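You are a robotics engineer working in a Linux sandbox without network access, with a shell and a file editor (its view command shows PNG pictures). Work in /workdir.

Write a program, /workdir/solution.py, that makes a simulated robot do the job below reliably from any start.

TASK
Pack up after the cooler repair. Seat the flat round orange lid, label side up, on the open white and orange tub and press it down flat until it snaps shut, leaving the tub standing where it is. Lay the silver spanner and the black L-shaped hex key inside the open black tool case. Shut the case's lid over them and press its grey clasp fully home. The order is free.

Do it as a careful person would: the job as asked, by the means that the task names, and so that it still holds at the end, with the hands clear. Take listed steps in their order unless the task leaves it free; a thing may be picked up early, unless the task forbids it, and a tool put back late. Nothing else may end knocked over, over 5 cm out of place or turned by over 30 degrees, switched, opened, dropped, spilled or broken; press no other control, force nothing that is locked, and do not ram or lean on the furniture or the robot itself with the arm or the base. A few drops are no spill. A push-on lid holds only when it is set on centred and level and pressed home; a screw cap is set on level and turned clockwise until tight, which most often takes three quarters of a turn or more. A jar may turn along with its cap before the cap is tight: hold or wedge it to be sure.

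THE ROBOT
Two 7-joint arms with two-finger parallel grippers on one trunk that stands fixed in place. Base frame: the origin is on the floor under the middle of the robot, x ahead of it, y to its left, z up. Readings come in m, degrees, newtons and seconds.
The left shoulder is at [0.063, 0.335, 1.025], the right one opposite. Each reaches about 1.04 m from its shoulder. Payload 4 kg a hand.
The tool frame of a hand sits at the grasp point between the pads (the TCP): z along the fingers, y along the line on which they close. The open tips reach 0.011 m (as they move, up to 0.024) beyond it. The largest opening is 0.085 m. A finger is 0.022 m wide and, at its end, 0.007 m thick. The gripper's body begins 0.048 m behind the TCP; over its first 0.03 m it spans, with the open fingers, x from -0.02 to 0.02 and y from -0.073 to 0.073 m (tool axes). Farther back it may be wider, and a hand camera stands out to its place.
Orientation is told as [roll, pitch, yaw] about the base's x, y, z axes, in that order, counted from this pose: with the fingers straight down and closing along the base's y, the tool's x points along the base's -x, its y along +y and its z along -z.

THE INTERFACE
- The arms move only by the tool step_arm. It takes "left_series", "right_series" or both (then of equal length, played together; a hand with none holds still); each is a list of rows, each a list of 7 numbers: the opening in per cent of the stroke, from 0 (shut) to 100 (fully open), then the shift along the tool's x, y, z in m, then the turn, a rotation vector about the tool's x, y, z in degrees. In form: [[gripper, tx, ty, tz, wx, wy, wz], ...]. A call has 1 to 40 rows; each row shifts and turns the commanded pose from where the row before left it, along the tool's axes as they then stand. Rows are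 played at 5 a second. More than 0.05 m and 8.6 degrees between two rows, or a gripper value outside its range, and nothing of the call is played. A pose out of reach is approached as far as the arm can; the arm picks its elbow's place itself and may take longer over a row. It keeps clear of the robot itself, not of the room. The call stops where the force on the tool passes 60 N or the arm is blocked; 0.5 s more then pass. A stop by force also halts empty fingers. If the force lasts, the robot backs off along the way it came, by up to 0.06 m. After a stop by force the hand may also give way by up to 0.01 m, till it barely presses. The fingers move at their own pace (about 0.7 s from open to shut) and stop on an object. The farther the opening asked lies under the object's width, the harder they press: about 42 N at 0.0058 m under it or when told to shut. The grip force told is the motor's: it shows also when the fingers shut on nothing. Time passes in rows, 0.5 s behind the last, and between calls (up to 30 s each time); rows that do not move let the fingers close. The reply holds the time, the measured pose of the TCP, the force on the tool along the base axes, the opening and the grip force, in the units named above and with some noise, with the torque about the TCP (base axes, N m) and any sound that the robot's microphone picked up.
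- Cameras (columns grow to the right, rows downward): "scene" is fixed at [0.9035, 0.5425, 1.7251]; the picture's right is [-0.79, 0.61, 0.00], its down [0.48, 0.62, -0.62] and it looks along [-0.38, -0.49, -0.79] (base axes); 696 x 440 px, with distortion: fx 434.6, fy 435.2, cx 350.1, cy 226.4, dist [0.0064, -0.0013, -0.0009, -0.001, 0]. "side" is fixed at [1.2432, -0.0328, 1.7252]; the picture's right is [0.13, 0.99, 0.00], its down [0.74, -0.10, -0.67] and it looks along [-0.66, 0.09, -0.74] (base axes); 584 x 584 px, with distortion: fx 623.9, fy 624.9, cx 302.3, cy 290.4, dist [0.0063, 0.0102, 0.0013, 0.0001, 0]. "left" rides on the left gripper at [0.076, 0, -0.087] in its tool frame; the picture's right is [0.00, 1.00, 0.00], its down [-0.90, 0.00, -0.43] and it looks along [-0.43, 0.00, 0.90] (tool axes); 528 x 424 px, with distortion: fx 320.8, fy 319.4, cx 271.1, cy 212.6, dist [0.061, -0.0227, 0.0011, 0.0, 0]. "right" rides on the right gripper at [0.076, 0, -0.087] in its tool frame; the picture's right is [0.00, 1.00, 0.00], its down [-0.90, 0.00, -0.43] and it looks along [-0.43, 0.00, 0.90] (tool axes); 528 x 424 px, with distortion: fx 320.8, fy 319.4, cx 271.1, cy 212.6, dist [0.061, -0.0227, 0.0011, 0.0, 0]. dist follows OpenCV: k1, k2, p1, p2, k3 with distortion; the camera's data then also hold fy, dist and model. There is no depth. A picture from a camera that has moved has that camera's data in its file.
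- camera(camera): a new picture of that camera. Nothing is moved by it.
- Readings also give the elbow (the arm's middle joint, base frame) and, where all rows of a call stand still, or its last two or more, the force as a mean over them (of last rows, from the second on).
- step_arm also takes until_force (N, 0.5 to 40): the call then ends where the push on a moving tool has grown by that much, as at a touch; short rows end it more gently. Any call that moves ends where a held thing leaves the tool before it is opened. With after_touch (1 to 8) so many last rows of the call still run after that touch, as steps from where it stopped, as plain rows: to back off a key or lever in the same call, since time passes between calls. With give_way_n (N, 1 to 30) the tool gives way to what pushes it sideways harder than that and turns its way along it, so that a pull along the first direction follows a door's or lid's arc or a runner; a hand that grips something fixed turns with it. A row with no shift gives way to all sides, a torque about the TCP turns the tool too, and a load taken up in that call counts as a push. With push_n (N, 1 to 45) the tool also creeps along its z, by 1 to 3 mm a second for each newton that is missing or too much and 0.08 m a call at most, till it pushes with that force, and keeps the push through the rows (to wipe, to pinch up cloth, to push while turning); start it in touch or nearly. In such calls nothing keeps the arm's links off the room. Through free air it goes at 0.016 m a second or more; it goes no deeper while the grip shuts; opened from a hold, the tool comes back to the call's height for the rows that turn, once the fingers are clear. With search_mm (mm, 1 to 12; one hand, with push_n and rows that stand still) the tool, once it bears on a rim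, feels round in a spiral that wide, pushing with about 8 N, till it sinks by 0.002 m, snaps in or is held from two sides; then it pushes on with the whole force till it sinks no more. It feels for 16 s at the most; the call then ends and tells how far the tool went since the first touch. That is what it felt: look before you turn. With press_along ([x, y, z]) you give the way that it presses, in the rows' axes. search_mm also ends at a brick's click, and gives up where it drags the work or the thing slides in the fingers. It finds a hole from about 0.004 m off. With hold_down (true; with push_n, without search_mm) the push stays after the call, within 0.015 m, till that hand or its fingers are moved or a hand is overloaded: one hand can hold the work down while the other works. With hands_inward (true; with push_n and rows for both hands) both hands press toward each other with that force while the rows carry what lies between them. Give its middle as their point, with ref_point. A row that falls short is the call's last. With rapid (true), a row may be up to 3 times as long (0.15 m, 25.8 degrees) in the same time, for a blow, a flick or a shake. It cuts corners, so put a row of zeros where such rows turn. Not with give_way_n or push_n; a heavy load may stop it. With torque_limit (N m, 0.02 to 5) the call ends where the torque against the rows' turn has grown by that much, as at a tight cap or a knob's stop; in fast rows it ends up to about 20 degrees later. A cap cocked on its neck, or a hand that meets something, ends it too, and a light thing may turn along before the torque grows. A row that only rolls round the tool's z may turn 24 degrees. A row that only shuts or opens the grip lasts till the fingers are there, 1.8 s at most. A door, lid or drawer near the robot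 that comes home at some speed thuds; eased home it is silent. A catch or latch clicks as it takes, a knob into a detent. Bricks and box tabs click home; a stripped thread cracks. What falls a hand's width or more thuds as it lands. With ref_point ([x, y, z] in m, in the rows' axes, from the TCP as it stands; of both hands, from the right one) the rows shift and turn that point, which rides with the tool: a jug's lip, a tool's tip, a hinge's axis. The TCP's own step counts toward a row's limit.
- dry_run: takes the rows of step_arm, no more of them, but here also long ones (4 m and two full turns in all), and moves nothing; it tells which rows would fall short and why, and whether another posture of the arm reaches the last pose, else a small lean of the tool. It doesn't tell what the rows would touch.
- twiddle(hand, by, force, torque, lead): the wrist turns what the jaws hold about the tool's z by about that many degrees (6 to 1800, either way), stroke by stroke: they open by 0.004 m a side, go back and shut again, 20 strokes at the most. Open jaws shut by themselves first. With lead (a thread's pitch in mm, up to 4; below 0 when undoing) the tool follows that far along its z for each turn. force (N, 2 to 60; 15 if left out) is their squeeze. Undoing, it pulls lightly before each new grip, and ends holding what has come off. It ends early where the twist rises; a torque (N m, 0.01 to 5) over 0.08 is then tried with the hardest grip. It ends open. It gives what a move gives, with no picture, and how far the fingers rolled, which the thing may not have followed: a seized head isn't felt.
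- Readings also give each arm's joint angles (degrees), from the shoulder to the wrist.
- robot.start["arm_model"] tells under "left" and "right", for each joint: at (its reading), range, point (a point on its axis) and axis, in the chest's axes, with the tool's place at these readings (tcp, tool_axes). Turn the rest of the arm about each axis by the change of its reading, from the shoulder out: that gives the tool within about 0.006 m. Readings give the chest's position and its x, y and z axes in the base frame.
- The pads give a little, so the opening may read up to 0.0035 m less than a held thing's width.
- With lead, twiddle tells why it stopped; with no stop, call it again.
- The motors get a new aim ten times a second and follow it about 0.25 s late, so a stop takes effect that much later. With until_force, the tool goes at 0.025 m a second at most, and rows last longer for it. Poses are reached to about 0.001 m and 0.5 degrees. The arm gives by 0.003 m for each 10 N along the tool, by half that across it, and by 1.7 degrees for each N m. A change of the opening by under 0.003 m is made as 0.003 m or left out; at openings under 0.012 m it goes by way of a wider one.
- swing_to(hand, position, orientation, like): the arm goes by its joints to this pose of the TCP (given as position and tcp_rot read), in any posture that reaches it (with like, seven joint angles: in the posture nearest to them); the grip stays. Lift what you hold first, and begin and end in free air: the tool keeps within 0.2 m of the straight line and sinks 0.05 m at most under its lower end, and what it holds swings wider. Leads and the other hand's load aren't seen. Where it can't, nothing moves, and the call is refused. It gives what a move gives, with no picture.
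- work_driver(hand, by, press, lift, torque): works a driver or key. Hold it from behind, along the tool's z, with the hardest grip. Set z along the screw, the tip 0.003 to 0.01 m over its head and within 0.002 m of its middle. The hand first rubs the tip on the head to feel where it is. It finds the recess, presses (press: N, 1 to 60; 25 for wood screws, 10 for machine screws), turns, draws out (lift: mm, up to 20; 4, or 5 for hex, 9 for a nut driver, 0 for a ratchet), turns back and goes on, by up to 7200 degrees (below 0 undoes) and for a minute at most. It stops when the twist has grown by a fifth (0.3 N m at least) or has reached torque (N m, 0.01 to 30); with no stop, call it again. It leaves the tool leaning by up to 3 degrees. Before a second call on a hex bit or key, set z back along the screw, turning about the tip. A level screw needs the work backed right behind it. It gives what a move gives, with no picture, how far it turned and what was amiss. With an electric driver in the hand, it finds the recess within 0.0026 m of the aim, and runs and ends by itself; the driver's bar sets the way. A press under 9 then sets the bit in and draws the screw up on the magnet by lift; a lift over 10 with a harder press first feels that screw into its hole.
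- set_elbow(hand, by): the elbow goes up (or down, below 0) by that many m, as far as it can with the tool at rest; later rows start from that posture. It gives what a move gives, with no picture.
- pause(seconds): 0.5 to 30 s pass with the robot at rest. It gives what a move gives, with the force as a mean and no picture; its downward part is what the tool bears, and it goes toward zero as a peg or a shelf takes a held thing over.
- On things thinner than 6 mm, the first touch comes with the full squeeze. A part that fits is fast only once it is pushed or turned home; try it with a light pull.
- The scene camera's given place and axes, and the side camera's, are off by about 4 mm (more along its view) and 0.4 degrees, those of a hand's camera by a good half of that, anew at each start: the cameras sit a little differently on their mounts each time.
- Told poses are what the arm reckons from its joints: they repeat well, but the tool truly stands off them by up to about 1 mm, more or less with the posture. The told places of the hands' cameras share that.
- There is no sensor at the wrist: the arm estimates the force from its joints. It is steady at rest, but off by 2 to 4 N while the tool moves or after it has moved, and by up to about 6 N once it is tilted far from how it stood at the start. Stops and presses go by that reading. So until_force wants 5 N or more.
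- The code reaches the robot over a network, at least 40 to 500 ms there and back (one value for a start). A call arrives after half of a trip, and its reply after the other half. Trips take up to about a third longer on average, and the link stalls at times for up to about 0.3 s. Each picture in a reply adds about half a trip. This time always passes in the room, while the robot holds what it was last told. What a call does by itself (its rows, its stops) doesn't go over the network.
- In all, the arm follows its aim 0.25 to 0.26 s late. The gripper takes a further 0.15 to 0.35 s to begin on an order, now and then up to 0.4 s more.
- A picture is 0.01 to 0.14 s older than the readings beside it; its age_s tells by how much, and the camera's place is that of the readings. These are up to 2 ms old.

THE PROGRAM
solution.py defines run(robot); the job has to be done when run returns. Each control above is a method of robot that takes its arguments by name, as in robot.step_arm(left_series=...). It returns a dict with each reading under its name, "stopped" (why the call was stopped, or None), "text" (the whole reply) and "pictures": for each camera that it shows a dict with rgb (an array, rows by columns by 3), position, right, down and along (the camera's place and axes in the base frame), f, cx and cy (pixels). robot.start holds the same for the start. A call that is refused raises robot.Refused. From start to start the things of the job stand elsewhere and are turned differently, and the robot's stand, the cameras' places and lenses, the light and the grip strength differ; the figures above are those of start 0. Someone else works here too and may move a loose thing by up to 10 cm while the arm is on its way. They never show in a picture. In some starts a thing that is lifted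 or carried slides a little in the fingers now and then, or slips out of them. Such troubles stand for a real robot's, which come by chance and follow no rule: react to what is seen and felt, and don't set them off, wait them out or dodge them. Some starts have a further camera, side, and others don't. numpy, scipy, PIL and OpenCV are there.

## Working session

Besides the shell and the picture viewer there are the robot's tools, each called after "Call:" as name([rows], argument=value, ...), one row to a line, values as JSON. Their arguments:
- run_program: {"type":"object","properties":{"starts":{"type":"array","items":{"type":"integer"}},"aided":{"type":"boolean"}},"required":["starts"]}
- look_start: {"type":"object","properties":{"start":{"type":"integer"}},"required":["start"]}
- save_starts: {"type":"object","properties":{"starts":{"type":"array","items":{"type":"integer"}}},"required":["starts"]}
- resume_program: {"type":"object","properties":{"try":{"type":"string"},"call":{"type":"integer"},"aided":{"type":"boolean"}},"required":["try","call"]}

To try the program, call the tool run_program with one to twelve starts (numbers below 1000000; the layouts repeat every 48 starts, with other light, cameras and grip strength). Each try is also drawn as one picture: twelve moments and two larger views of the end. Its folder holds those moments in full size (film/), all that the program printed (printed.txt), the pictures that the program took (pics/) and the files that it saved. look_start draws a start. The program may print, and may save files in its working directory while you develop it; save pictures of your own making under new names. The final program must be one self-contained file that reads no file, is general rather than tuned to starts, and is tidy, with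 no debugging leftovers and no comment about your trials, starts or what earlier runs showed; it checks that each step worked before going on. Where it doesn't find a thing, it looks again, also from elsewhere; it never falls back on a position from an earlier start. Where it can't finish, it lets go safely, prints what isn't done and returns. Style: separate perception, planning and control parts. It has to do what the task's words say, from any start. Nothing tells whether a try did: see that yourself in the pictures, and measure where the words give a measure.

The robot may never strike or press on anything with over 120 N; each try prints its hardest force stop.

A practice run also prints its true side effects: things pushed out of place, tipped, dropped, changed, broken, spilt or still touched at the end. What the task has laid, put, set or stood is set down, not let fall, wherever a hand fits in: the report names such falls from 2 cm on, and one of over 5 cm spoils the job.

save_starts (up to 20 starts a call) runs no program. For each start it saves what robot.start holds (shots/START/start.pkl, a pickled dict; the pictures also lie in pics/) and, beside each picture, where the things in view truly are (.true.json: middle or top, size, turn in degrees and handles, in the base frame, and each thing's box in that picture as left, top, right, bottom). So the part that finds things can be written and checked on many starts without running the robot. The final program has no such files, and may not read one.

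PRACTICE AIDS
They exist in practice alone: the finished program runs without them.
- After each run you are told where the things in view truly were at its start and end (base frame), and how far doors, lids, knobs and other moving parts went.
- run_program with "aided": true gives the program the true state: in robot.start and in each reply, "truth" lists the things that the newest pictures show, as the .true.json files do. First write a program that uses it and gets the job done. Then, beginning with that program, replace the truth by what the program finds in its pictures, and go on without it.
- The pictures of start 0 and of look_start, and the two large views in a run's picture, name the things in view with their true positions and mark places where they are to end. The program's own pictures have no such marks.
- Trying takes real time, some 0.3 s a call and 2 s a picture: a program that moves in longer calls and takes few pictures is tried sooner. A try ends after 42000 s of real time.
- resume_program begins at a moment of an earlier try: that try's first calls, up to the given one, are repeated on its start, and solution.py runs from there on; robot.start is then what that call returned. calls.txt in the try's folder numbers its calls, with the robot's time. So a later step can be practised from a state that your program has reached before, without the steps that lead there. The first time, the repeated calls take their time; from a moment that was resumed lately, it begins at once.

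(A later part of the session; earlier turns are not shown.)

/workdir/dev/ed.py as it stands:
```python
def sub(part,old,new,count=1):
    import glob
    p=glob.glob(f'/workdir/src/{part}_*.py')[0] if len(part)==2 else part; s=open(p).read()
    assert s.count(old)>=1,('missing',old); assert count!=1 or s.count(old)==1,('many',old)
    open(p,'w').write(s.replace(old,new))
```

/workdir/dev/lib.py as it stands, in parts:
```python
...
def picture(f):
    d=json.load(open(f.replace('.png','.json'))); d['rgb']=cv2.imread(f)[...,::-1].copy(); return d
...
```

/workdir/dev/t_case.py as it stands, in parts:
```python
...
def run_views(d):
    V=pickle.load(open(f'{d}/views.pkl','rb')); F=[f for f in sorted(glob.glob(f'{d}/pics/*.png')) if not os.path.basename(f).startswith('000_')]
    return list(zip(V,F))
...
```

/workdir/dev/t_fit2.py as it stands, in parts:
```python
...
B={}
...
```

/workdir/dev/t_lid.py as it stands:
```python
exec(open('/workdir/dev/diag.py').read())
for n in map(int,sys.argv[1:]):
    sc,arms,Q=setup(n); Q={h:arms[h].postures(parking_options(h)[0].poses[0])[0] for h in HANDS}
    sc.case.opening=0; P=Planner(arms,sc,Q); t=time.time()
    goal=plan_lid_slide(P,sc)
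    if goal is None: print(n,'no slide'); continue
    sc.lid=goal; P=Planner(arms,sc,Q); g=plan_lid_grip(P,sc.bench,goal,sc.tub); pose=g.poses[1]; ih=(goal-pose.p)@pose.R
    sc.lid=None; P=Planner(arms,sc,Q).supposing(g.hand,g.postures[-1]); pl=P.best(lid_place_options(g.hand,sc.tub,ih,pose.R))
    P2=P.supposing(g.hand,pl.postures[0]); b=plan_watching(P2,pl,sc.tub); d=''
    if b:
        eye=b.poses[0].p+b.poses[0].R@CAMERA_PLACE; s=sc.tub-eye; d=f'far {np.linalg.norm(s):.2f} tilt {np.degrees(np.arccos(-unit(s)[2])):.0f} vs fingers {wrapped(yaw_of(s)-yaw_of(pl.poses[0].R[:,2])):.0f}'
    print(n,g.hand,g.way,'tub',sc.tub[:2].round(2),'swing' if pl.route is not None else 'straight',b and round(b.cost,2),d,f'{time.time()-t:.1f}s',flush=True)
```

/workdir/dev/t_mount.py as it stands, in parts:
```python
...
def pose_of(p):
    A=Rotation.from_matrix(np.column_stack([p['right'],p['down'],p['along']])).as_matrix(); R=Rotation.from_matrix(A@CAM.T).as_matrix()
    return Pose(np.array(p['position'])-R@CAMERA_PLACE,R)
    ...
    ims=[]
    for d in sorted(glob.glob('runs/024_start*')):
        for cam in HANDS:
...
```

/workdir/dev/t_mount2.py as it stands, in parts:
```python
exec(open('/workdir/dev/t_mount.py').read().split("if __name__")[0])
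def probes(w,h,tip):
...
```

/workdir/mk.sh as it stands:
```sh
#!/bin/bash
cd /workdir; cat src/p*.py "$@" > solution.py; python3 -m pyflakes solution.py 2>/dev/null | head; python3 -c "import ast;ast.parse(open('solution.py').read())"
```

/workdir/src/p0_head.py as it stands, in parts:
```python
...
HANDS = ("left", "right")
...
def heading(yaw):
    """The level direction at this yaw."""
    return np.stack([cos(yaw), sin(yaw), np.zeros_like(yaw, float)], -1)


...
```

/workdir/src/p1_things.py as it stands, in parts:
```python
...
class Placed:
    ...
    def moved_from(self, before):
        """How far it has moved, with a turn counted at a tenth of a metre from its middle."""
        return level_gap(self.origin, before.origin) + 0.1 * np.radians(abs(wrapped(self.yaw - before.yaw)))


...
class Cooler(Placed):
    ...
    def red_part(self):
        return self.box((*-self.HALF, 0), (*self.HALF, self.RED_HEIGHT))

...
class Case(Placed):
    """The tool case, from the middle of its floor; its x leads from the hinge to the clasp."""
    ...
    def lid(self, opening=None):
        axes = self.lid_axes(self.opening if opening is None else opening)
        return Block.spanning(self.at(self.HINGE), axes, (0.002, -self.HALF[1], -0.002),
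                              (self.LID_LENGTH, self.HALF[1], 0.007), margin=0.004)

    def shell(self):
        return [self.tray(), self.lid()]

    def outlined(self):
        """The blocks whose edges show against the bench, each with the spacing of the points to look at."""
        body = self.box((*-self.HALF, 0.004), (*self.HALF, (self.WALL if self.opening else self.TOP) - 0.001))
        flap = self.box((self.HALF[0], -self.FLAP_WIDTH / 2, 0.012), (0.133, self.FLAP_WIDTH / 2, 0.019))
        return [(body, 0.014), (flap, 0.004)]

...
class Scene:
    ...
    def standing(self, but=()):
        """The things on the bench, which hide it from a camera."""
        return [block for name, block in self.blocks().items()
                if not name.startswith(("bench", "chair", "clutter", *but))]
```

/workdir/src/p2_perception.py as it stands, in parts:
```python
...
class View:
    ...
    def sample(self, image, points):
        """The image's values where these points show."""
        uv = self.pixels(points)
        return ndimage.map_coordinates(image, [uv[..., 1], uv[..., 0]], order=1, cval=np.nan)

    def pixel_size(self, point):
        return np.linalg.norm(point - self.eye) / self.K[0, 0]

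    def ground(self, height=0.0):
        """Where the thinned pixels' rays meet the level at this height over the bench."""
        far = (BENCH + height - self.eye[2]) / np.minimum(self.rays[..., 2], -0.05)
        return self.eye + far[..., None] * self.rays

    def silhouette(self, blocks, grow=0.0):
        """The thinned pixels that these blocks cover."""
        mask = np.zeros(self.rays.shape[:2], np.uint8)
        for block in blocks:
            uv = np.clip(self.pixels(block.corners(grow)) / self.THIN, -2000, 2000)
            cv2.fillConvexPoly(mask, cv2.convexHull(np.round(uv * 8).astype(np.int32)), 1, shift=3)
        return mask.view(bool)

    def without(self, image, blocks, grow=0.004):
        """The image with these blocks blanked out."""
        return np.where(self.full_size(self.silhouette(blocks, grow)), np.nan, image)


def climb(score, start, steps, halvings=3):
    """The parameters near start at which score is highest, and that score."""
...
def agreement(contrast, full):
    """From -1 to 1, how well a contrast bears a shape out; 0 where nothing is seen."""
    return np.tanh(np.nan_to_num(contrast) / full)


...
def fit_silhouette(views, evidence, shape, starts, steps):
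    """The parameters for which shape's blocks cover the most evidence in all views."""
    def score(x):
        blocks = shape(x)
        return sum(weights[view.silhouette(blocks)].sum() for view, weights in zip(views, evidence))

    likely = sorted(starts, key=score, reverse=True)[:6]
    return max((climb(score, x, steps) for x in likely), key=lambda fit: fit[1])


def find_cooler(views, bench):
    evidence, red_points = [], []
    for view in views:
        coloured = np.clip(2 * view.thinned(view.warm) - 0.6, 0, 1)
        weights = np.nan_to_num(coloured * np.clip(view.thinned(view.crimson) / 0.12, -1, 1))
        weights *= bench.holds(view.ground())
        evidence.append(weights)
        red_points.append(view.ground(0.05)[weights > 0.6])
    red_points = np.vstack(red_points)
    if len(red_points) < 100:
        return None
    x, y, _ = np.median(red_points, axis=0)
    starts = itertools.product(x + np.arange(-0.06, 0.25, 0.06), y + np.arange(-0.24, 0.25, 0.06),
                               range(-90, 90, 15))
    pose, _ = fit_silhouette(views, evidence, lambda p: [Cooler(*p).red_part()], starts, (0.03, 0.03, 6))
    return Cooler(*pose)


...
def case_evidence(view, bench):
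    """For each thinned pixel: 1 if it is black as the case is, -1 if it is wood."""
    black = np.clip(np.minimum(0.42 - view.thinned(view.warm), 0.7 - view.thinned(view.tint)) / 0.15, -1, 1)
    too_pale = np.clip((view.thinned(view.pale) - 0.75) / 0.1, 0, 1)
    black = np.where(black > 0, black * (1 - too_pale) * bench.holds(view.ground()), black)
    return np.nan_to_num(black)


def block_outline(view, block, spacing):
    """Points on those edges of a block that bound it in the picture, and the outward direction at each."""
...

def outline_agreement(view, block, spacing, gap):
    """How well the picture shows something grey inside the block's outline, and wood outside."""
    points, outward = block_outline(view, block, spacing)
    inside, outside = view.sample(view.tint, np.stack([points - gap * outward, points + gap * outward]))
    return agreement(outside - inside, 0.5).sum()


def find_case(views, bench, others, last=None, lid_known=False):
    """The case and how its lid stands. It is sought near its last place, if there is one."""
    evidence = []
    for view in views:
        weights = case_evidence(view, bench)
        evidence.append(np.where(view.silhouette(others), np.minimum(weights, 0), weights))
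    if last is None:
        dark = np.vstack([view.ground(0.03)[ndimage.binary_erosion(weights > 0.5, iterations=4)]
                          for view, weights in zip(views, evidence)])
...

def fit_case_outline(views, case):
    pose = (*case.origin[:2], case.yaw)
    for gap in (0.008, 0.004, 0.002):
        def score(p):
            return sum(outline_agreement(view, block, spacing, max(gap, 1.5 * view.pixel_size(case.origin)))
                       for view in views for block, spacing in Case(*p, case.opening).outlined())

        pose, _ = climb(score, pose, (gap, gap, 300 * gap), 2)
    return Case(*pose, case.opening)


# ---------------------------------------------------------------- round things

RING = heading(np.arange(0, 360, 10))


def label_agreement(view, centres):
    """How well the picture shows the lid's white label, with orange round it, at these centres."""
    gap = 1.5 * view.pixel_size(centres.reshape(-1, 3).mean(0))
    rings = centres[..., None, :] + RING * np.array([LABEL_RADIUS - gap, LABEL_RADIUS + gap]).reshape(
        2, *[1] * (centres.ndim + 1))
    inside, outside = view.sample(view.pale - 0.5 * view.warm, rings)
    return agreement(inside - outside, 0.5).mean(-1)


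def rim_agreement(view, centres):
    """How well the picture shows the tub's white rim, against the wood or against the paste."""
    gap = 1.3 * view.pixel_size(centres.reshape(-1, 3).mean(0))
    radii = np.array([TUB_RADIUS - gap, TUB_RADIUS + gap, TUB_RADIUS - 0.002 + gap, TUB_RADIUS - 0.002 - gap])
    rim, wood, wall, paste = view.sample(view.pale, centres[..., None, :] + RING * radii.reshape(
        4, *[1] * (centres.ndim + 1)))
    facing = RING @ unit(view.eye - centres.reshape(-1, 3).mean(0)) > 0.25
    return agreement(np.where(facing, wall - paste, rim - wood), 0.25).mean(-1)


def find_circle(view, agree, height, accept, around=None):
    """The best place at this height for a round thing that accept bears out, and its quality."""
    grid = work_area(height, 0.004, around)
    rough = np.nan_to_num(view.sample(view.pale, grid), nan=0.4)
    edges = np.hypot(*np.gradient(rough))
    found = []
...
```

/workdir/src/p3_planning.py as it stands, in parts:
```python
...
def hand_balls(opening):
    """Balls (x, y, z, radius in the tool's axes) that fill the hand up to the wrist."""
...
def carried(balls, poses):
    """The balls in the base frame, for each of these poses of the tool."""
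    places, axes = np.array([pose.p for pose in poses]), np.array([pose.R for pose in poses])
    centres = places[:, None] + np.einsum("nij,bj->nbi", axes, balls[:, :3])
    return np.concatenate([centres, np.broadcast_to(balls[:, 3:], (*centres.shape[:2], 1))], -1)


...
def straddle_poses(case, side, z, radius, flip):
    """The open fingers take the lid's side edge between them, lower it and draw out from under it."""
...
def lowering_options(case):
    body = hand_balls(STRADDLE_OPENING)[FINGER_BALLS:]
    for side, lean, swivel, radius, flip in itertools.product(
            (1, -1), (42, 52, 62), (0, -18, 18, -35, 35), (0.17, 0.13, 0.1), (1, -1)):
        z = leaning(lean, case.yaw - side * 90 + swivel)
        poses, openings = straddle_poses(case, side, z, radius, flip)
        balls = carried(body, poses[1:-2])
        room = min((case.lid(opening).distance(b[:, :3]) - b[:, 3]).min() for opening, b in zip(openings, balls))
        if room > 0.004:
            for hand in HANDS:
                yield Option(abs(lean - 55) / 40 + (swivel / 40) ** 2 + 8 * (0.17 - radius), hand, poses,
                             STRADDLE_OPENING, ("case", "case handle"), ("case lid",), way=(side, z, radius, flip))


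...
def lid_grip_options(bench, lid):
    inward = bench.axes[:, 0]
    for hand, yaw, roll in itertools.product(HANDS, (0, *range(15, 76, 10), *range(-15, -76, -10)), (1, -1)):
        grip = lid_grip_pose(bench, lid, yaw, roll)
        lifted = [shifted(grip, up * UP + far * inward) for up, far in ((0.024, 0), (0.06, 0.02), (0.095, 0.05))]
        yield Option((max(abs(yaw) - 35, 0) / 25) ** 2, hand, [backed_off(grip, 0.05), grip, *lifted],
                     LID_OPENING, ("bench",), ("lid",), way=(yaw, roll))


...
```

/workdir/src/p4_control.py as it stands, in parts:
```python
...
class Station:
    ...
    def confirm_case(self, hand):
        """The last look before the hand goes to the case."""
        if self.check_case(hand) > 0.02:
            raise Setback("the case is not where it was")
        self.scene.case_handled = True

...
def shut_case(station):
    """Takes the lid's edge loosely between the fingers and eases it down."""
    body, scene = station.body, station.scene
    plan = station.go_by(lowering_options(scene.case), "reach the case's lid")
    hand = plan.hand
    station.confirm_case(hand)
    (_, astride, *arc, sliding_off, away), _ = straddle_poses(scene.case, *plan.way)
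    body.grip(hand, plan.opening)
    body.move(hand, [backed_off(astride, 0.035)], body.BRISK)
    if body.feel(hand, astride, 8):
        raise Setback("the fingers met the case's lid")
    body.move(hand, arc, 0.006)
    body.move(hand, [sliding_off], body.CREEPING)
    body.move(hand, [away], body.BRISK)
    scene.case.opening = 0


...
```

View /workdir/tmp/m1.png

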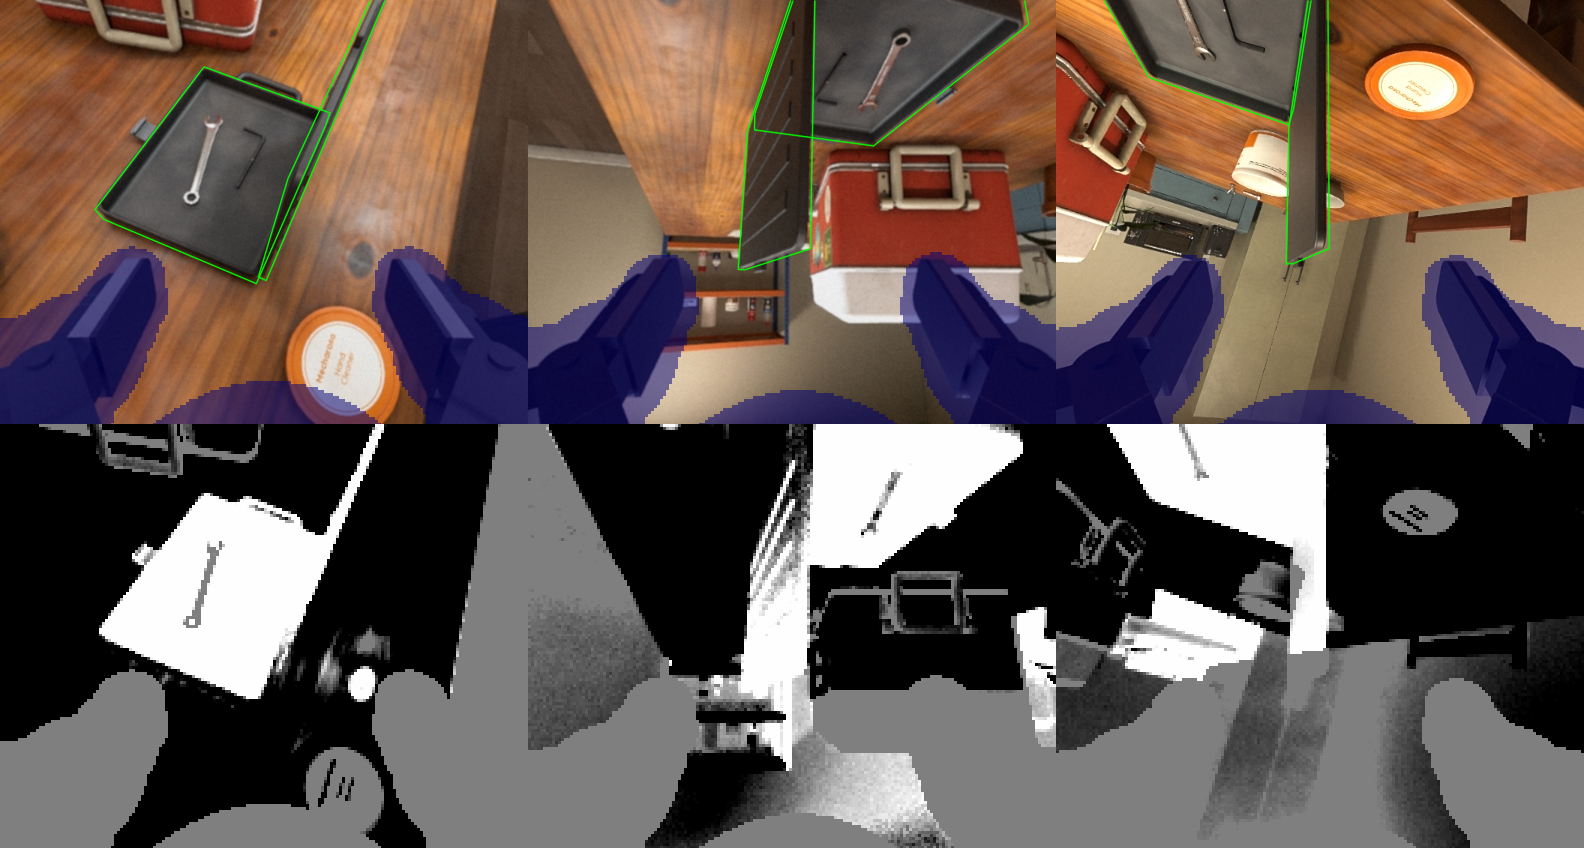

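```bash
cd /workdir && python3 - <<'EOF'
exec(open('/workdir/dev/ed.py').read())
sub('p2','''def outline_agreement(view, block, spacing, gap):
    """How well the picture shows something grey inside the block's outline, and wood outside."""
    points, outward = block_outline(view, block, spacing)
    inside, outside = view.sample(view.tint, np.stack([points - gap * outward, points + gap * outward]))
    return agreement(outside - inside, 0.5).sum()
''','''def outline_agreement(view, tint, block, spacing, gap):
    """How well the picture shows something grey inside the block's outline, and wood outside."""
    points, outward = block_outline(view, block, spacing)
    inside, outside = view.sample(tint, np.stack([points - gap * outward, points + gap * outward]))
    return agreement(outside - inside, 0.5).sum()
''')
s=open('/workdir/src/p2_perception.py').read()
a=s.index('def find_case('); b=s.index('# ---------------------------------------------------------------- round things')
new='''def fit_case_outline(views, case):
    """The case moved a little, so that its edges meet those in the pictures; and how well they do."""
    tints = [view.without(view.tint, [case.lid()] if case.opening else [], 0.006) for view in views]
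    pose = (*case.origin[:2], case.yaw)
    for gap in (0.008, 0.004, 0.002):
        def score(p):
            moved = Case(*p, case.opening)
            met = sum(outline_agreement(view, tint, block, spacing, max(gap, 1.5 * view.pixel_size(case.origin)))
                      for view, tint in zip(views, tints) for block, spacing in moved.outlined())
            return met - (moved.moved_from(case) / 0.01) ** 2

        pose, quality = climb(score, pose, (gap, gap, 300 * gap), 2)
    return Case(*pose, case.opening), quality


def find_case(views, bench, others, last=None, lid_known=False):
    """The case and how its lid stands. It is sought near its last place, if there is one."""
    evidence = []
    for view in views:
        weights = case_evidence(view, bench)
        evidence.append(np.where(view.silhouette(others), np.minimum(weights, 0), weights))
    if last is None:
        dark = np.vstack([view.ground(0.03)[ndimage.binary_erosion(weights > 0.5, iterations=4)]
                          for view, weights in zip(views, evidence)])
        if len(dark) < 50:
            return None
        centre, yaws = np.median(dark, axis=0), range(0, 360, 20)
    else:
        centre, yaws = last.origin, last.yaw + np.array([-25, 0, 25])

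    def covered(case):
        return np.concatenate([weights[view.silhouette(case.shell())] for view, weights in zip(views, evidence)])

    def fit(opening, free):
        def case_at(p):
            return Case(*p[:3], np.clip(p[3], *Case.STAYS_OPEN) if free else opening)

        shifts = np.arange(-0.1, 0.11, 0.05)
        starts = itertools.product(centre[0] + shifts, centre[1] + shifts, yaws, [opening])
        return case_at(fit_silhouette(views, evidence, lambda p: case_at(p).shell(), starts, (0.02, 0.02, 8, 6 * free)))

    if lid_known:
        case, quality = fit_case_outline(views, fit(last.opening, False))
        unmoved, unmoved_quality = fit_case_outline(views, last)
        if unmoved_quality > 0.7 * quality and covered(unmoved).sum() > 0.85 * covered(case).sum():
            case = unmoved
    else:
        was_shut = last is not None and last.opening == 0
        case = max(fit(95, True), fit(0, False),
                   key=lambda found: covered(found).sum() * (1.08 if (found.opening == 0) == was_shut else 1))
        case, _ = fit_case_outline(views, case)
    black = covered(case)
    return case if black.sum() > max(250, (0.6 if lid_known else 0.8) * np.abs(black).sum()) else None


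'''
open('/workdir/src/p2_perception.py','w').write(s[:a]+new+s[b:])
sub('p2','''    return max((climb(score, x, steps) for x in likely), key=lambda fit: fit[1])''','''    return max((climb(score, x, steps) for x in likely), key=lambda fit: fit[1])[0]''')
sub('p2','''    pose, _ = fit_silhouette(views, evidence, lambda p: [Cooler(*p).red_part()], starts, (0.03, 0.03, 6))
    return Cooler(*pose)''','''    return Cooler(*fit_silhouette(views, evidence, lambda p: [Cooler(*p).red_part()], starts, (0.03, 0.03, 6)))''')
EOF
cat >> dev/t_fit2.py <<'EOF'
def moved():
    rng=np.random.default_rng(1); bad=0; n=0
    for d,i,w,V,c in D:
        if w=='glance': continue
        sc=B[d]; r=rng.uniform(0.03,0.1); last=Case(*(c.origin+r*heading(rng.uniform(0,360)))[:2],c.yaw+rng.normal(0,5),c.opening)
        g=find_case(V,sc.bench,sc.standing(but=("case","clasp")),last,True); n+=1
        if g is not None and g.moved_from(c)>0.012: print('moved',d[5:],i,w,c.opening,'by %.3f'%r,'seen move %.3f'%g.moved_from(last),'err %.3f'%g.moved_from(c))
    print(n,'tested')
if __name__=='__main__': moved()
EOF
python3 dev/t_fit2.py '02[14]'
```

```text
021_start1 7 transfer_tool 92 [ 3.2 -1.7  0.1  3.9 -8.4 -1.9]
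021_start1 8 transfer_tool 92 [ 1.9 -2.  -0.5 -2.4  9.1 -1.1]
021_start19 7 glance 92 [-2.9 -0.2 -0.4 -4.5 10.5  0.4]
021_start19 16 shut_case 105 [ -5.1  -4.    3.5   1.7  -9.7 -13.1]
021_start8 7 transfer_tool 92 [ 0.1 -0.3  0.4 -4.7 14.2 -0.9]
021_start8 19 shut_case 92 [ 2.1 -2.1  1.1 -3.8 13.4 -4. ]
024_start0 4 transfer_tool 92 [ 2.2 -1.1  1.  -3.9 13.7 -2.8]
024_start19 25 confirm_case 105 [ -5.4  -3.2   3.3  -2.7   2.5 -11.1]
024_start8 13 confirm_case 92 [ 2.7 -2.4  0.9 -2.5 10.2 -4. ]
transfer_tool      n=17 mean [ 1.6 -1.   0.1 -1.   4.5 -1.3] rms [1.9 1.4 0.4 2.2 7.  1.5] max [ 3.2  3.   1.   4.7 14.2  2.8]
glance             n=11 mean [-1.5 -0.9 -0.2 -0.4 -0.5 -0.4] rms [2.1 1.3 0.5 1.7 4.  1.4] max [ 3.6  2.8  1.   4.5 10.5  3.4]
shut_case          n=5 mean [-2.1 -1.1  0.4 -1.1  1.3 -2.4] rms [3.7 2.3 2.1 2.1 7.6 6.3] max [ 6.   4.   3.5  3.8 13.4 13.1]
glance shut        n=27 mean [-2.  -0.4 -0.2  0.  -2.  -0.9] rms [3.2 1.2 0.6 0.  3.2 2.1] max [5.8 2.2 1.3 0.  5.8 3.9]
close_clasp shut   n=11 mean [ 0.4  0.2 -0.2  0.   0.4 -0.2] rms [1.6 1.2 0.7 0.  1.6 1. ] max [3.5 2.5 1.3 0.  3.5 1.7]
drag_case shut     n=6 mean [-1.2 -0.7 -0.3  0.  -1.2 -1.4] rms [1.4 1.2 0.4 0.  1.4 1.8] max [2.7 2.  0.6 0.  2.7 3.3]
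confirm_case       n=5 mean [ 0.  -1.4  0.6 -0.9  2.8 -2.8] rms [3.3 1.8 1.6 1.9 6.3 5.3] max [ 5.4  3.2  3.3  2.7 10.2 11.1]
confirm_case shut  n=13 mean [-0.3  0.  -0.1  0.  -0.3 -0.1] rms [1.4 1.1 0.3 0.  1.4 0.9] max [2.8 2.6 0.6 0.  2.8 2.3]
0.4581198566838315
57 tested
```

```bash
cd /workdir && python3 - <<'EOF'
exec(open('/workdir/dev/ed.py').read())
sub('p4','''    hand = plan.hand
    station.confirm_case(hand)
    (_, astride, *arc, sliding_off, away), _ = straddle_poses(scene.case, *plan.way)
''','''    hand, (_, astride, *arc, sliding_off, away) = plan.hand, plan.poses
    station.confirm_case(hand)
''')
sub('p3','''("case", "case handle"), ("case lid",), way=(side, z, radius, flip))''','''("case", "case handle"), ("case lid",))''')
sub('p3','''LID_OPENING, ("bench",), ("lid",), way=(yaw, roll))''','''LID_OPENING, ("bench",), ("lid",))''')
sub('dev/t_lid.py','g.way,','')
EOF
./mk.sh dev/trace.py; cat > dev/sum.py <<'EOF'
import sys,glob,re
for d in sorted(glob.glob(f'/workdir/runs/{sys.argv[1]}_start*'),key=lambda d:int(d.split('start')[1])):
    T=open(d+'/trace.txt').read().splitlines(); print('==',d.split('/')[-1],[l.split('find_mount')[1].strip()[:-5] for l in T if 'find_mount' in l][:2])
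    for i,l in enumerate(T):
        if re.search(r"heard: (click|snap)|blocked|left the tool",l): print('  ',re.sub(r'<\w+','',l.split('|')[0])[:150])
EOF
```

```text
(no output)
```

Call:
run_program(starts=[2,3,4,5,6,7,9,10], aided=true)

```text
start 2: the program crashed; ended at 13 s after 5 calls; force stops 0; side effects: none; picture: runs/025_start2/film.png
truly, at the start (base frame, m): hand cleaner tub middle [0.616, 0.463, 0.925], turned 3.0 degrees; spanner middle [0.845, -0.46, 0.883], turned -165.0 degrees; tool case top [0.579, -0.092, 0.884], turned -10.0 degrees; hex key middle [0.77, -0.318, 0.882], turned 138.0 degrees; tool case lid middle [0.474, -0.073, 1.01], turned to 92.1 degrees (shut 0.0, open 105.0); tool case clasp middle [0.695, -0.113, 0.889], turned to 75.0 degrees (shut 0.0, open 75.0); lid middle [0.57, 0.27, 0.885], turned -90.0 degrees; tool case middle [0.579, -0.11, 0.893], turned -10.0 degrees
truly, at the end (base frame, m): hand cleaner tub middle [0.616, 0.463, 0.925], turned 3.0 degrees; spanner middle [0.845, -0.46, 0.883], turned -165.0 degrees; tool case top [0.579, -0.092, 0.884], turned -10.0 degrees; hex key middle [0.77, -0.318, 0.882], turned 138.0 degrees; tool case lid middle [0.474, -0.073, 1.01], turned to 92.1 degrees (shut 0.0, open 105.0); tool case clasp middle [0.695, -0.113, 0.889], turned to 75.0 degrees (shut 0.0, open 75.0)
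truly, parts that move: tool case lid turns from 0 (shut) to 105 (open) degrees: 92.1 at the start, 92.1 to 92.1 on the way, 92.1 at the end; tool case clasp turns from 0 (shut) to 75 (open) degrees: 75 at the start, 75 to 75 on the way, 75 at the end
Traceback (most recent call last):
  File "solution.py", line 2259, in run
    if carry_out(station, step.action):
       ~~~~~~~~~^^^^^^^^^^^^^^^^^^^^^^
  File "solution.py", line 2233, in carry_out
    station.survey(thorough=tried > 0)
    ~~~~~~~~~~~~~~^^^^^^^^^^^^^^^^^^^^
  File "solution.py", line 1779, in survey
    views = [body.view(hand) for hand in HANDS]
             ~~~~~~~~~^^^^^^
  File "solution.py", line 2295, in _traced_view
    try: v=_view(self,camera)
           ~~~~~^^^^^^^^^^^^^
  File "solution.py", line 1614, in view
    self.learn_mount(camera, picture)
    ~~~~~~~~~~~~~~~~^^^^^^^^^^^^^^^^^
  File "solution.py", line 1606, in learn_mount
    if self.width(hand) > STROKE - 0.001 and self.mounts[hand].quality < 0.75:
       ~~~~~~~~~~^^^^^^
  File "solution.py", line 1596, in width
    return self.readings[hand + "_grip_width"]
           ~~~~~~~~~~~~~^^^^^^^^^^^^^^^^^^^^^^
KeyError: 'left_grip_width'

start 3: the program crashed; ended at 16 s after 4 calls; force stops 0; side effects: none; picture: runs/025_start3/film.png
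truly, at the start (base frame, m): hand cleaner tub middle [0.75, 0.282, 0.925], turned 104.0 degrees; spanner middle [0.771, -0.16, 0.883], turned 15.0 degrees; tool case top [0.592, 0.042, 0.884], turned 80.0 degrees; hex key middle [0.626, -0.305, 0.882], turned 28.0 degrees; tool case lid middle [0.574, -0.063, 1.01], turned to 92.1 degrees (shut 0.0, open 105.0); tool case clasp middle [0.612, 0.158, 0.889], turned to 75.0 degrees (shut 0.0, open 75.0); tool case middle [0.61, 0.042, 0.893], turned 80.0 degrees; lid middle [0.57, 0.32, 0.885], turned -90.0 degrees
truly, at the end (base frame, m): hand cleaner tub middle [0.75, 0.282, 0.925], turned 104.0 degrees; spanner middle [0.771, -0.16, 0.883], turned 15.0 degrees; tool case top [0.592, 0.042, 0.884], turned 80.0 degrees; hex key middle [0.626, -0.305, 0.882], turned 28.0 degrees; tool case lid middle [0.574, -0.063, 1.01], turned to 92.1 degrees (shut 0.0, open 105.0); tool case clasp middle [0.612, 0.158, 0.889], turned to 75.0 degrees (shut 0.0, open 75.0)
truly, parts that move: tool case lid turns from 0 (shut) to 105 (open) degrees: 92.1 at the start, 92.1 to 92.1 on the way, 92.1 at the end; tool case clasp turns from 0 (shut) to 75 (open) degrees: 75 at the start, 75 to 75 on the way, 75 at the end
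Traceback (most recent call last):
  File "solution.py", line 2259, in run
    if carry_out(station, step.action):
       ~~~~~~~~~^^^^^^^^^^^^^^^^^^^^^^
  File "solution.py", line 2233, in carry_out
    station.survey(thorough=tried > 0)
    ~~~~~~~~~~~~~~^^^^^^^^^^^^^^^^^^^^
  File "solution.py", line 1779, in survey
    views = [body.view(hand) for hand in HANDS]
             ~~~~~~~~~^^^^^^
  File "solution.py", line 2295, in _traced_view
    try: v=_view(self,camera)
           ~~~~~^^^^^^^^^^^^^
  File "solution.py", line 1614, in view
    self.learn_mount(camera, picture)
    ~~~~~~~~~~~~~~~~^^^^^^^^^^^^^^^^^
  File "solution.py", line 1606, in learn_mount
    if self.width(hand) > STROKE - 0.001 and self.mounts[hand].quality < 0.75:
       ~~~~~~~~~~^^^^^^
  File "solution.py", line 1596, in width
    return self.readings[hand + "_grip_width"]
           ~~~~~~~~~~~~~^^^^^^^^^^^^^^^^^^^^^^
KeyError: 'left_grip_width'

start 4: the program crashed; ended at 15 s after 3 calls; force stops 0; side effects: none; picture: runs/025_start4/film.png
truly, at the start (base frame, m): hand cleaner tub middle [0.808, 0.218, 0.925], turned 70.0 degrees; spanner middle [0.726, -0.235, 0.883], turned 163.0 degrees; tool case top [0.543, 0.046, 0.884], turned -23.0 degrees; hex key middle [0.72, -0.43, 0.882], turned 49.0 degrees; tool case lid middle [0.424, 0.096, 1.006], turned to 105.0 degrees (shut 0.0, open 105.0); tool case clasp middle [0.651, 0.0, 0.889], turned to 75.0 degrees (shut 0.0, open 75.0); lid middle [0.52, 0.32, 0.885], turned -90.0 degrees; tool case middle [0.539, 0.028, 0.893], turned -23.0 degrees
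truly, at the end (base frame, m): hand cleaner tub middle [0.808, 0.218, 0.925], turned 70.0 degrees; spanner middle [0.726, -0.235, 0.883], turned 163.0 degrees; tool case top [0.543, 0.046, 0.884], turned -23.0 degrees; hex key middle [0.72, -0.43, 0.882], turned 49.0 degrees; tool case lid middle [0.424, 0.096, 1.006], turned to 105.0 degrees (shut 0.0, open 105.0); tool case clasp middle [0.651, 0.0, 0.889], turned to 75.0 degrees (shut 0.0, open 75.0)
truly, parts that move: tool case lid turns from 0 (shut) to 105 (open) degrees: 105 at the start, 105 to 105 on the way, 105 at the end; tool case clasp turns from 0 (shut) to 75 (open) degrees: 75 at the start, 75 to 75 on the way, 75 at the end
Traceback (most recent call last):
  File "solution.py", line 2259, in run
    if carry_out(station, step.action):
       ~~~~~~~~~^^^^^^^^^^^^^^^^^^^^^^
  File "solution.py", line 2233, in carry_out
    station.survey(thorough=tried > 0)
    ~~~~~~~~~~~~~~^^^^^^^^^^^^^^^^^^^^
  File "solution.py", line 1779, in survey
    views = [body.view(hand) for hand in HANDS]
             ~~~~~~~~~^^^^^^
  File "solution.py", line 2295, in _traced_view
    try: v=_view(self,camera)
           ~~~~~^^^^^^^^^^^^^
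  File "solution.py", line 1614, in view
    self.learn_mount(camera, picture)
    ~~~~~~~~~~~~~~~~^^^^^^^^^^^^^^^^^
  File "solution.py", line 1606, in learn_mount
    if self.width(hand) > STROKE - 0.001 and self.mounts[hand].quality < 0.75:
       ~~~~~~~~~~^^^^^^
  File "solution.py", line 1596, in width
    return self.readings[hand + "_grip_width"]
           ~~~~~~~~~~~~~^^^^^^^^^^^^^^^^^^^^^^
KeyError: 'left_grip_width'

start 5: the program crashed; ended at 16 s after 4 calls; force stops 0; side effects: none; picture: runs/025_start5/film.png
truly, at the start (base frame, m): hand cleaner tub middle [0.696, 0.323, 0.925], turned 56.0 degrees; spanner middle [0.658, -0.431, 0.883], turned -75.0 degrees; tool case top [0.624, -0.092, 0.884], turned 95.0 degrees; hex key middle [0.607, -0.273, 0.882], turned -120.0 degrees; tool case lid middle [0.634, -0.198, 1.01], turned to 92.1 degrees (shut 0.0, open 105.0); tool case clasp middle [0.613, 0.025, 0.889], turned to 75.0 degrees (shut 0.0, open 75.0)
truly, at the end (base frame, m): hand cleaner tub middle [0.696, 0.323, 0.925], turned 56.0 degrees; spanner middle [0.658, -0.431, 0.883], turned -75.0 degrees; tool case top [0.624, -0.092, 0.884], turned 95.0 degrees; hex key middle [0.607, -0.273, 0.882], turned -120.0 degrees; tool case lid middle [0.634, -0.198, 1.01], turned to 92.1 degrees (shut 0.0, open 105.0); tool case clasp middle [0.613, 0.025, 0.889], turned to 75.0 degrees (shut 0.0, open 75.0)
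truly, parts that move: tool case lid turns from 0 (shut) to 105 (open) degrees: 92.1 at the start, 92.1 to 92.1 on the way, 92.1 at the end; tool case clasp turns from 0 (shut) to 75 (open) degrees: 75 at the start, 75 to 75 on the way, 75 at the end
Traceback (most recent call last):
  File "solution.py", line 2259, in run
    if carry_out(station, step.action):
       ~~~~~~~~~^^^^^^^^^^^^^^^^^^^^^^
  File "solution.py", line 2233, in carry_out
    station.survey(thorough=tried > 0)
    ~~~~~~~~~~~~~~^^^^^^^^^^^^^^^^^^^^
  File "solution.py", line 1779, in survey
    views = [body.view(hand) for hand in HANDS]
             ~~~~~~~~~^^^^^^
  File "solution.py", line 2295, in _traced_view
    try: v=_view(self,camera)
           ~~~~~^^^^^^^^^^^^^
  File "solution.py", line 1614, in view
    self.learn_mount(camera, picture)
    ~~~~~~~~~~~~~~~~^^^^^^^^^^^^^^^^^
  File "solution.py", line 1606, in learn_mount
    if self.width(hand) > STROKE - 0.001 and self.mounts[hand].quality < 0.75:
       ~~~~~~~~~~^^^^^^
  File "solution.py", line 1596, in width
    return self.readings[hand + "_grip_width"]
           ~~~~~~~~~~~~~^^^^^^^^^^^^^^^^^^^^^^
KeyError: 'left_grip_width'

start 6: the program crashed; ended at 15 s after 3 calls; force stops 0; side effects: none; picture: runs/025_start6/film.png
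truly, at the start (base frame, m): hand cleaner tub middle [0.581, 0.433, 0.925], turned 84.0 degrees; spanner middle [0.708, -0.427, 0.883], turned 175.0 degrees; tool case top [0.75, -0.001, 0.884], turned 91.0 degrees; hex key middle [0.554, -0.395, 0.882], turned -161.0 degrees; tool case lid middle [0.751, -0.108, 1.01], turned to 92.1 degrees (shut 0.0, open 105.0); tool case clasp middle [0.748, 0.117, 0.889], turned to 75.0 degrees (shut 0.0, open 75.0); lid middle [0.52, 0.22, 0.885], turned -90.0 degrees
truly, at the end (base frame, m): hand cleaner tub middle [0.581, 0.433, 0.925], turned 84.0 degrees; spanner middle [0.708, -0.427, 0.883], turned 175.0 degrees; tool case top [0.75, -0.001, 0.884], turned 91.0 degrees; hex key middle [0.554, -0.395, 0.882], turned -161.0 degrees; tool case lid middle [0.751, -0.108, 1.01], turned to 92.1 degrees (shut 0.0, open 105.0); tool case clasp middle [0.748, 0.117, 0.889], turned to 75.0 degrees (shut 0.0, open 75.0)
truly, parts that move: tool case lid turns from 0 (shut) to 105 (open) degrees: 92.1 at the start, 92.1 to 92.1 on the way, 92.1 at the end; tool case clasp turns from 0 (shut) to 75 (open) degrees: 75 at the start, 75 to 75 on the way, 75 at the end
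Traceback (most recent call last):
  File "solution.py", line 2259, in run
    if carry_out(station, step.action):
       ~~~~~~~~~^^^^^^^^^^^^^^^^^^^^^^
  File "solution.py", line 2233, in carry_out
    station.survey(thorough=tried > 0)
    ~~~~~~~~~~~~~~^^^^^^^^^^^^^^^^^^^^
  File "solution.py", line 1779, in survey
    views = [body.view(hand) for hand in HANDS]
             ~~~~~~~~~^^^^^^
  File "solution.py", line 2295, in _traced_view
    try: v=_view(self,camera)
           ~~~~~^^^^^^^^^^^^^
  File "solution.py", line 1614, in view
    self.learn_mount(camera, picture)
    ~~~~~~~~~~~~~~~~^^^^^^^^^^^^^^^^^
  File "solution.py", line 1606, in learn_mount
    if self.width(hand) > STROKE - 0.001 and self.mounts[hand].quality < 0.75:
       ~~~~~~~~~~^^^^^^
  File "solution.py", line 1596, in width
    return self.readings[hand + "_grip_width"]
           ~~~~~~~~~~~~~^^^^^^^^^^^^^^^^^^^^^^
KeyError: 'left_grip_width'

start 7: the program crashed; ended at 14 s after 5 calls; force stops 0; side effects: none; picture: runs/025_start7/film.png
truly, at the start (base frame, m): hand cleaner tub middle [0.665, 0.276, 0.925], turned -98.0 degrees; spanner middle [0.789, -0.264, 0.883], turned 117.0 degrees; tool case top [0.671, 0.002, 0.884], turned 155.0 degrees; hex key middle [0.59, -0.281, 0.882], turned 71.0 degrees; tool case lid middle [0.768, -0.043, 1.01], turned to 92.1 degrees (shut 0.0, open 105.0); tool case clasp middle [0.564, 0.051, 0.889], turned to 75.0 degrees (shut 0.0, open 75.0); lid middle [0.52, 0.27, 0.885], turned -90.0 degrees
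truly, at the end (base frame, m): hand cleaner tub middle [0.665, 0.276, 0.925], turned -98.0 degrees; spanner middle [0.789, -0.264, 0.883], turned 117.0 degrees; tool case top [0.671, 0.002, 0.884], turned 155.0 degrees; hex key middle [0.59, -0.281, 0.882], turned 71.0 degrees; tool case lid middle [0.768, -0.043, 1.01], turned to 92.1 degrees (shut 0.0, open 105.0); tool case clasp middle [0.564, 0.051, 0.889], turned to 75.0 degrees (shut 0.0, open 75.0)
truly, parts that move: tool case lid turns from 0 (shut) to 105 (open) degrees: 92.1 at the start, 92.1 to 92.1 on the way, 92.1 at the end; tool case clasp turns from 0 (shut) to 75 (open) degrees: 75 at the start, 75 to 75 on the way, 75 at the end
Traceback (most recent call last):
  File "solution.py", line 2259, in run
    if carry_out(station, step.action):
       ~~~~~~~~~^^^^^^^^^^^^^^^^^^^^^^
  File "solution.py", line 2233, in carry_out
    station.survey(thorough=tried > 0)
    ~~~~~~~~~~~~~~^^^^^^^^^^^^^^^^^^^^
  File "solution.py", line 1779, in survey
    views = [body.view(hand) for hand in HANDS]
             ~~~~~~~~~^^^^^^
  File "solution.py", line 2295, in _traced_view
    try: v=_view(self,camera)
           ~~~~~^^^^^^^^^^^^^
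  File "solution.py", line 1614, in view
    self.learn_mount(camera, picture)
    ~~~~~~~~~~~~~~~~^^^^^^^^^^^^^^^^^
  File "solution.py", line 1606, in learn_mount
    if self.width(hand) > STROKE - 0.001 and self.mounts[hand].quality < 0.75:
       ~~~~~~~~~~^^^^^^
  File "solution.py", line 1596, in width
    return self.readings[hand + "_grip_width"]
           ~~~~~~~~~~~~~^^^^^^^^^^^^^^^^^^^^^^
KeyError: 'left_grip_width'

start 9: the program crashed; ended at 15 s after 4 calls; force stops 0; side effects: none; picture: runs/025_start9/film.png
truly, at the start (base frame, m): hand cleaner tub middle [0.639, 0.303, 0.925], turned 69.0 degrees; spanner middle [0.53, -0.403, 0.883], turned -30.0 degrees; tool case top [0.535, 0.025, 0.884], turned -148.0 degrees; hex key middle [0.441, -0.28, 0.882], turned 17.0 degrees; tool case lid middle [0.626, 0.081, 1.01], turned to 92.1 degrees (shut 0.0, open 105.0); tool case clasp middle [0.435, -0.037, 0.889], turned to 75.0 degrees (shut 0.0, open 75.0); tool case middle [0.523, 0.038, 0.893], turned -148.0 degrees
truly, at the end (base frame, m): hand cleaner tub middle [0.639, 0.303, 0.925], turned 69.0 degrees; spanner middle [0.53, -0.403, 0.883], turned -30.0 degrees; tool case top [0.535, 0.025, 0.884], turned -148.0 degrees; hex key middle [0.441, -0.28, 0.882], turned 17.0 degrees; tool case lid middle [0.626, 0.081, 1.01], turned to 92.1 degrees (shut 0.0, open 105.0); tool case clasp middle [0.435, -0.037, 0.889], turned to 75.0 degrees (shut 0.0, open 75.0)
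truly, parts that move: tool case lid turns from 0 (shut) to 105 (open) degrees: 92.1 at the start, 92.1 to 92.1 on the way, 92.1 at the end; tool case clasp turns from 0 (shut) to 75 (open) degrees: 75 at the start, 75 to 75 on the way, 75 at the end
Traceback (most recent call last):
  File "solution.py", line 2259, in run
    if carry_out(station, step.action):
       ~~~~~~~~~^^^^^^^^^^^^^^^^^^^^^^
  File "solution.py", line 2233, in carry_out
    station.survey(thorough=tried > 0)
    ~~~~~~~~~~~~~~^^^^^^^^^^^^^^^^^^^^
  File "solution.py", line 1779, in survey
    views = [body.view(hand) for hand in HANDS]
             ~~~~~~~~~^^^^^^
  File "solution.py", line 2295, in _traced_view
    try: v=_view(self,camera)
           ~~~~~^^^^^^^^^^^^^
  File "solution.py", line 1614, in view
    self.learn_mount(camera, picture)
    ~~~~~~~~~~~~~~~~^^^^^^^^^^^^^^^^^
  File "solution.py", line 1606, in learn_mount
    if self.width(hand) > STROKE - 0.001 and self.mounts[hand].quality < 0.75:
       ~~~~~~~~~~^^^^^^
  File "solution.py", line 1596, in width
    return self.readings[hand + "_grip_width"]
           ~~~~~~~~~~~~~^^^^^^^^^^^^^^^^^^^^^^
KeyError: 'left_grip_width'

start 10: the program crashed; ended at 16 s after 4 calls; force stops 0; side effects: none; picture: runs/025_start10/film.png
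truly, at the start (base frame, m): hand cleaner tub middle [0.623, 0.368, 0.925], turned -5.0 degrees; spanner middle [0.609, -0.485, 0.883], turned 45.0 degrees; tool case top [0.729, 0.025, 0.884], turned -4.0 degrees; hex key middle [0.609, -0.349, 0.882], turned -110.0 degrees; tool case lid middle [0.623, 0.031, 1.01], turned to 92.1 degrees (shut 0.0, open 105.0); tool case clasp middle [0.846, 0.018, 0.889], turned to 75.0 degrees (shut 0.0, open 75.0); lid middle [0.52, 0.22, 0.885], turned -90.0 degrees
truly, at the end (base frame, m): hand cleaner tub middle [0.623, 0.368, 0.925], turned -5.0 degrees; spanner middle [0.609, -0.485, 0.883], turned 45.0 degrees; tool case top [0.729, 0.025, 0.884], turned -4.0 degrees; hex key middle [0.609, -0.349, 0.882], turned -110.0 degrees; tool case lid middle [0.623, 0.031, 1.01], turned to 92.1 degrees (shut 0.0, open 105.0); tool case clasp middle [0.846, 0.018, 0.889], turned to 75.0 degrees (shut 0.0, open 75.0)
truly, parts that move: tool case lid turns from 0 (shut) to 105 (open) degrees: 92.1 at the start, 92.1 to 92.1 on the way, 92.1 at the end; tool case clasp turns from 0 (shut) to 75 (open) degrees: 75 at the start, 75 to 75 on the way, 75 at the end
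Traceback (most recent call last):
  File "solution.py", line 2259, in run
    if carry_out(station, step.action):
       ~~~~~~~~~^^^^^^^^^^^^^^^^^^^^^^
  File "solution.py", line 2233, in carry_out
    station.survey(thorough=tried > 0)
    ~~~~~~~~~~~~~~^^^^^^^^^^^^^^^^^^^^
  File "solution.py", line 1779, in survey
    views = [body.view(hand) for hand in HANDS]
             ~~~~~~~~~^^^^^^
  File "solution.py", line 2295, in _traced_view
    try: v=_view(self,camera)
           ~~~~~^^^^^^^^^^^^^
  File "solution.py", line 1614, in view
    self.learn_mount(camera, picture)
    ~~~~~~~~~~~~~~~~^^^^^^^^^^^^^^^^^
  File "solution.py", line 1606, in learn_mount
    if self.width(hand) > STROKE - 0.001 and self.mounts[hand].quality < 0.75:
       ~~~~~~~~~~^^^^^^
  File "solution.py", line 1596, in width
    return self.readings[hand + "_grip_width"]
           ~~~~~~~~~~~~~^^^^^^^^^^^^^^^^^^^^^^
KeyError: 'left_grip_width'
```

```bash
cd /workdir && cat > /tmp/t.py <<'EOF'
exec(open('/workdir/dev/t_mount.py').read().split("if __name__")[0])
E=[]
for d in sorted(glob.glob('runs/024_start*')):
    for rec,f in run_views(d):
        if rec['camera'] in HANDS:
            p=picture(f); pose=pose_of(p); n=len(hand_balls(0.085)); b=rec['balls'][HANDS.index(rec['camera'])*n:][:n]
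            mine=carried(hand_balls(0.085),[pose])[0]; E.append(((b-mine)[[0,1,5,6]].mean(0)[:3]@pose.R*1000))
E=np.array(E); E=E[np.abs(E).max(1)<8]; print(len(E),np.median(E,0).round(1),E.std(0).round(1),np.abs(E-np.median(E,0)).max(0).round(1))
EOF
python3 /tmp/t.py
```

```text
139 [ 1.   0.1 -0.9] [0.5 0.4 0.4] [1.6 1.5 1.7]
```

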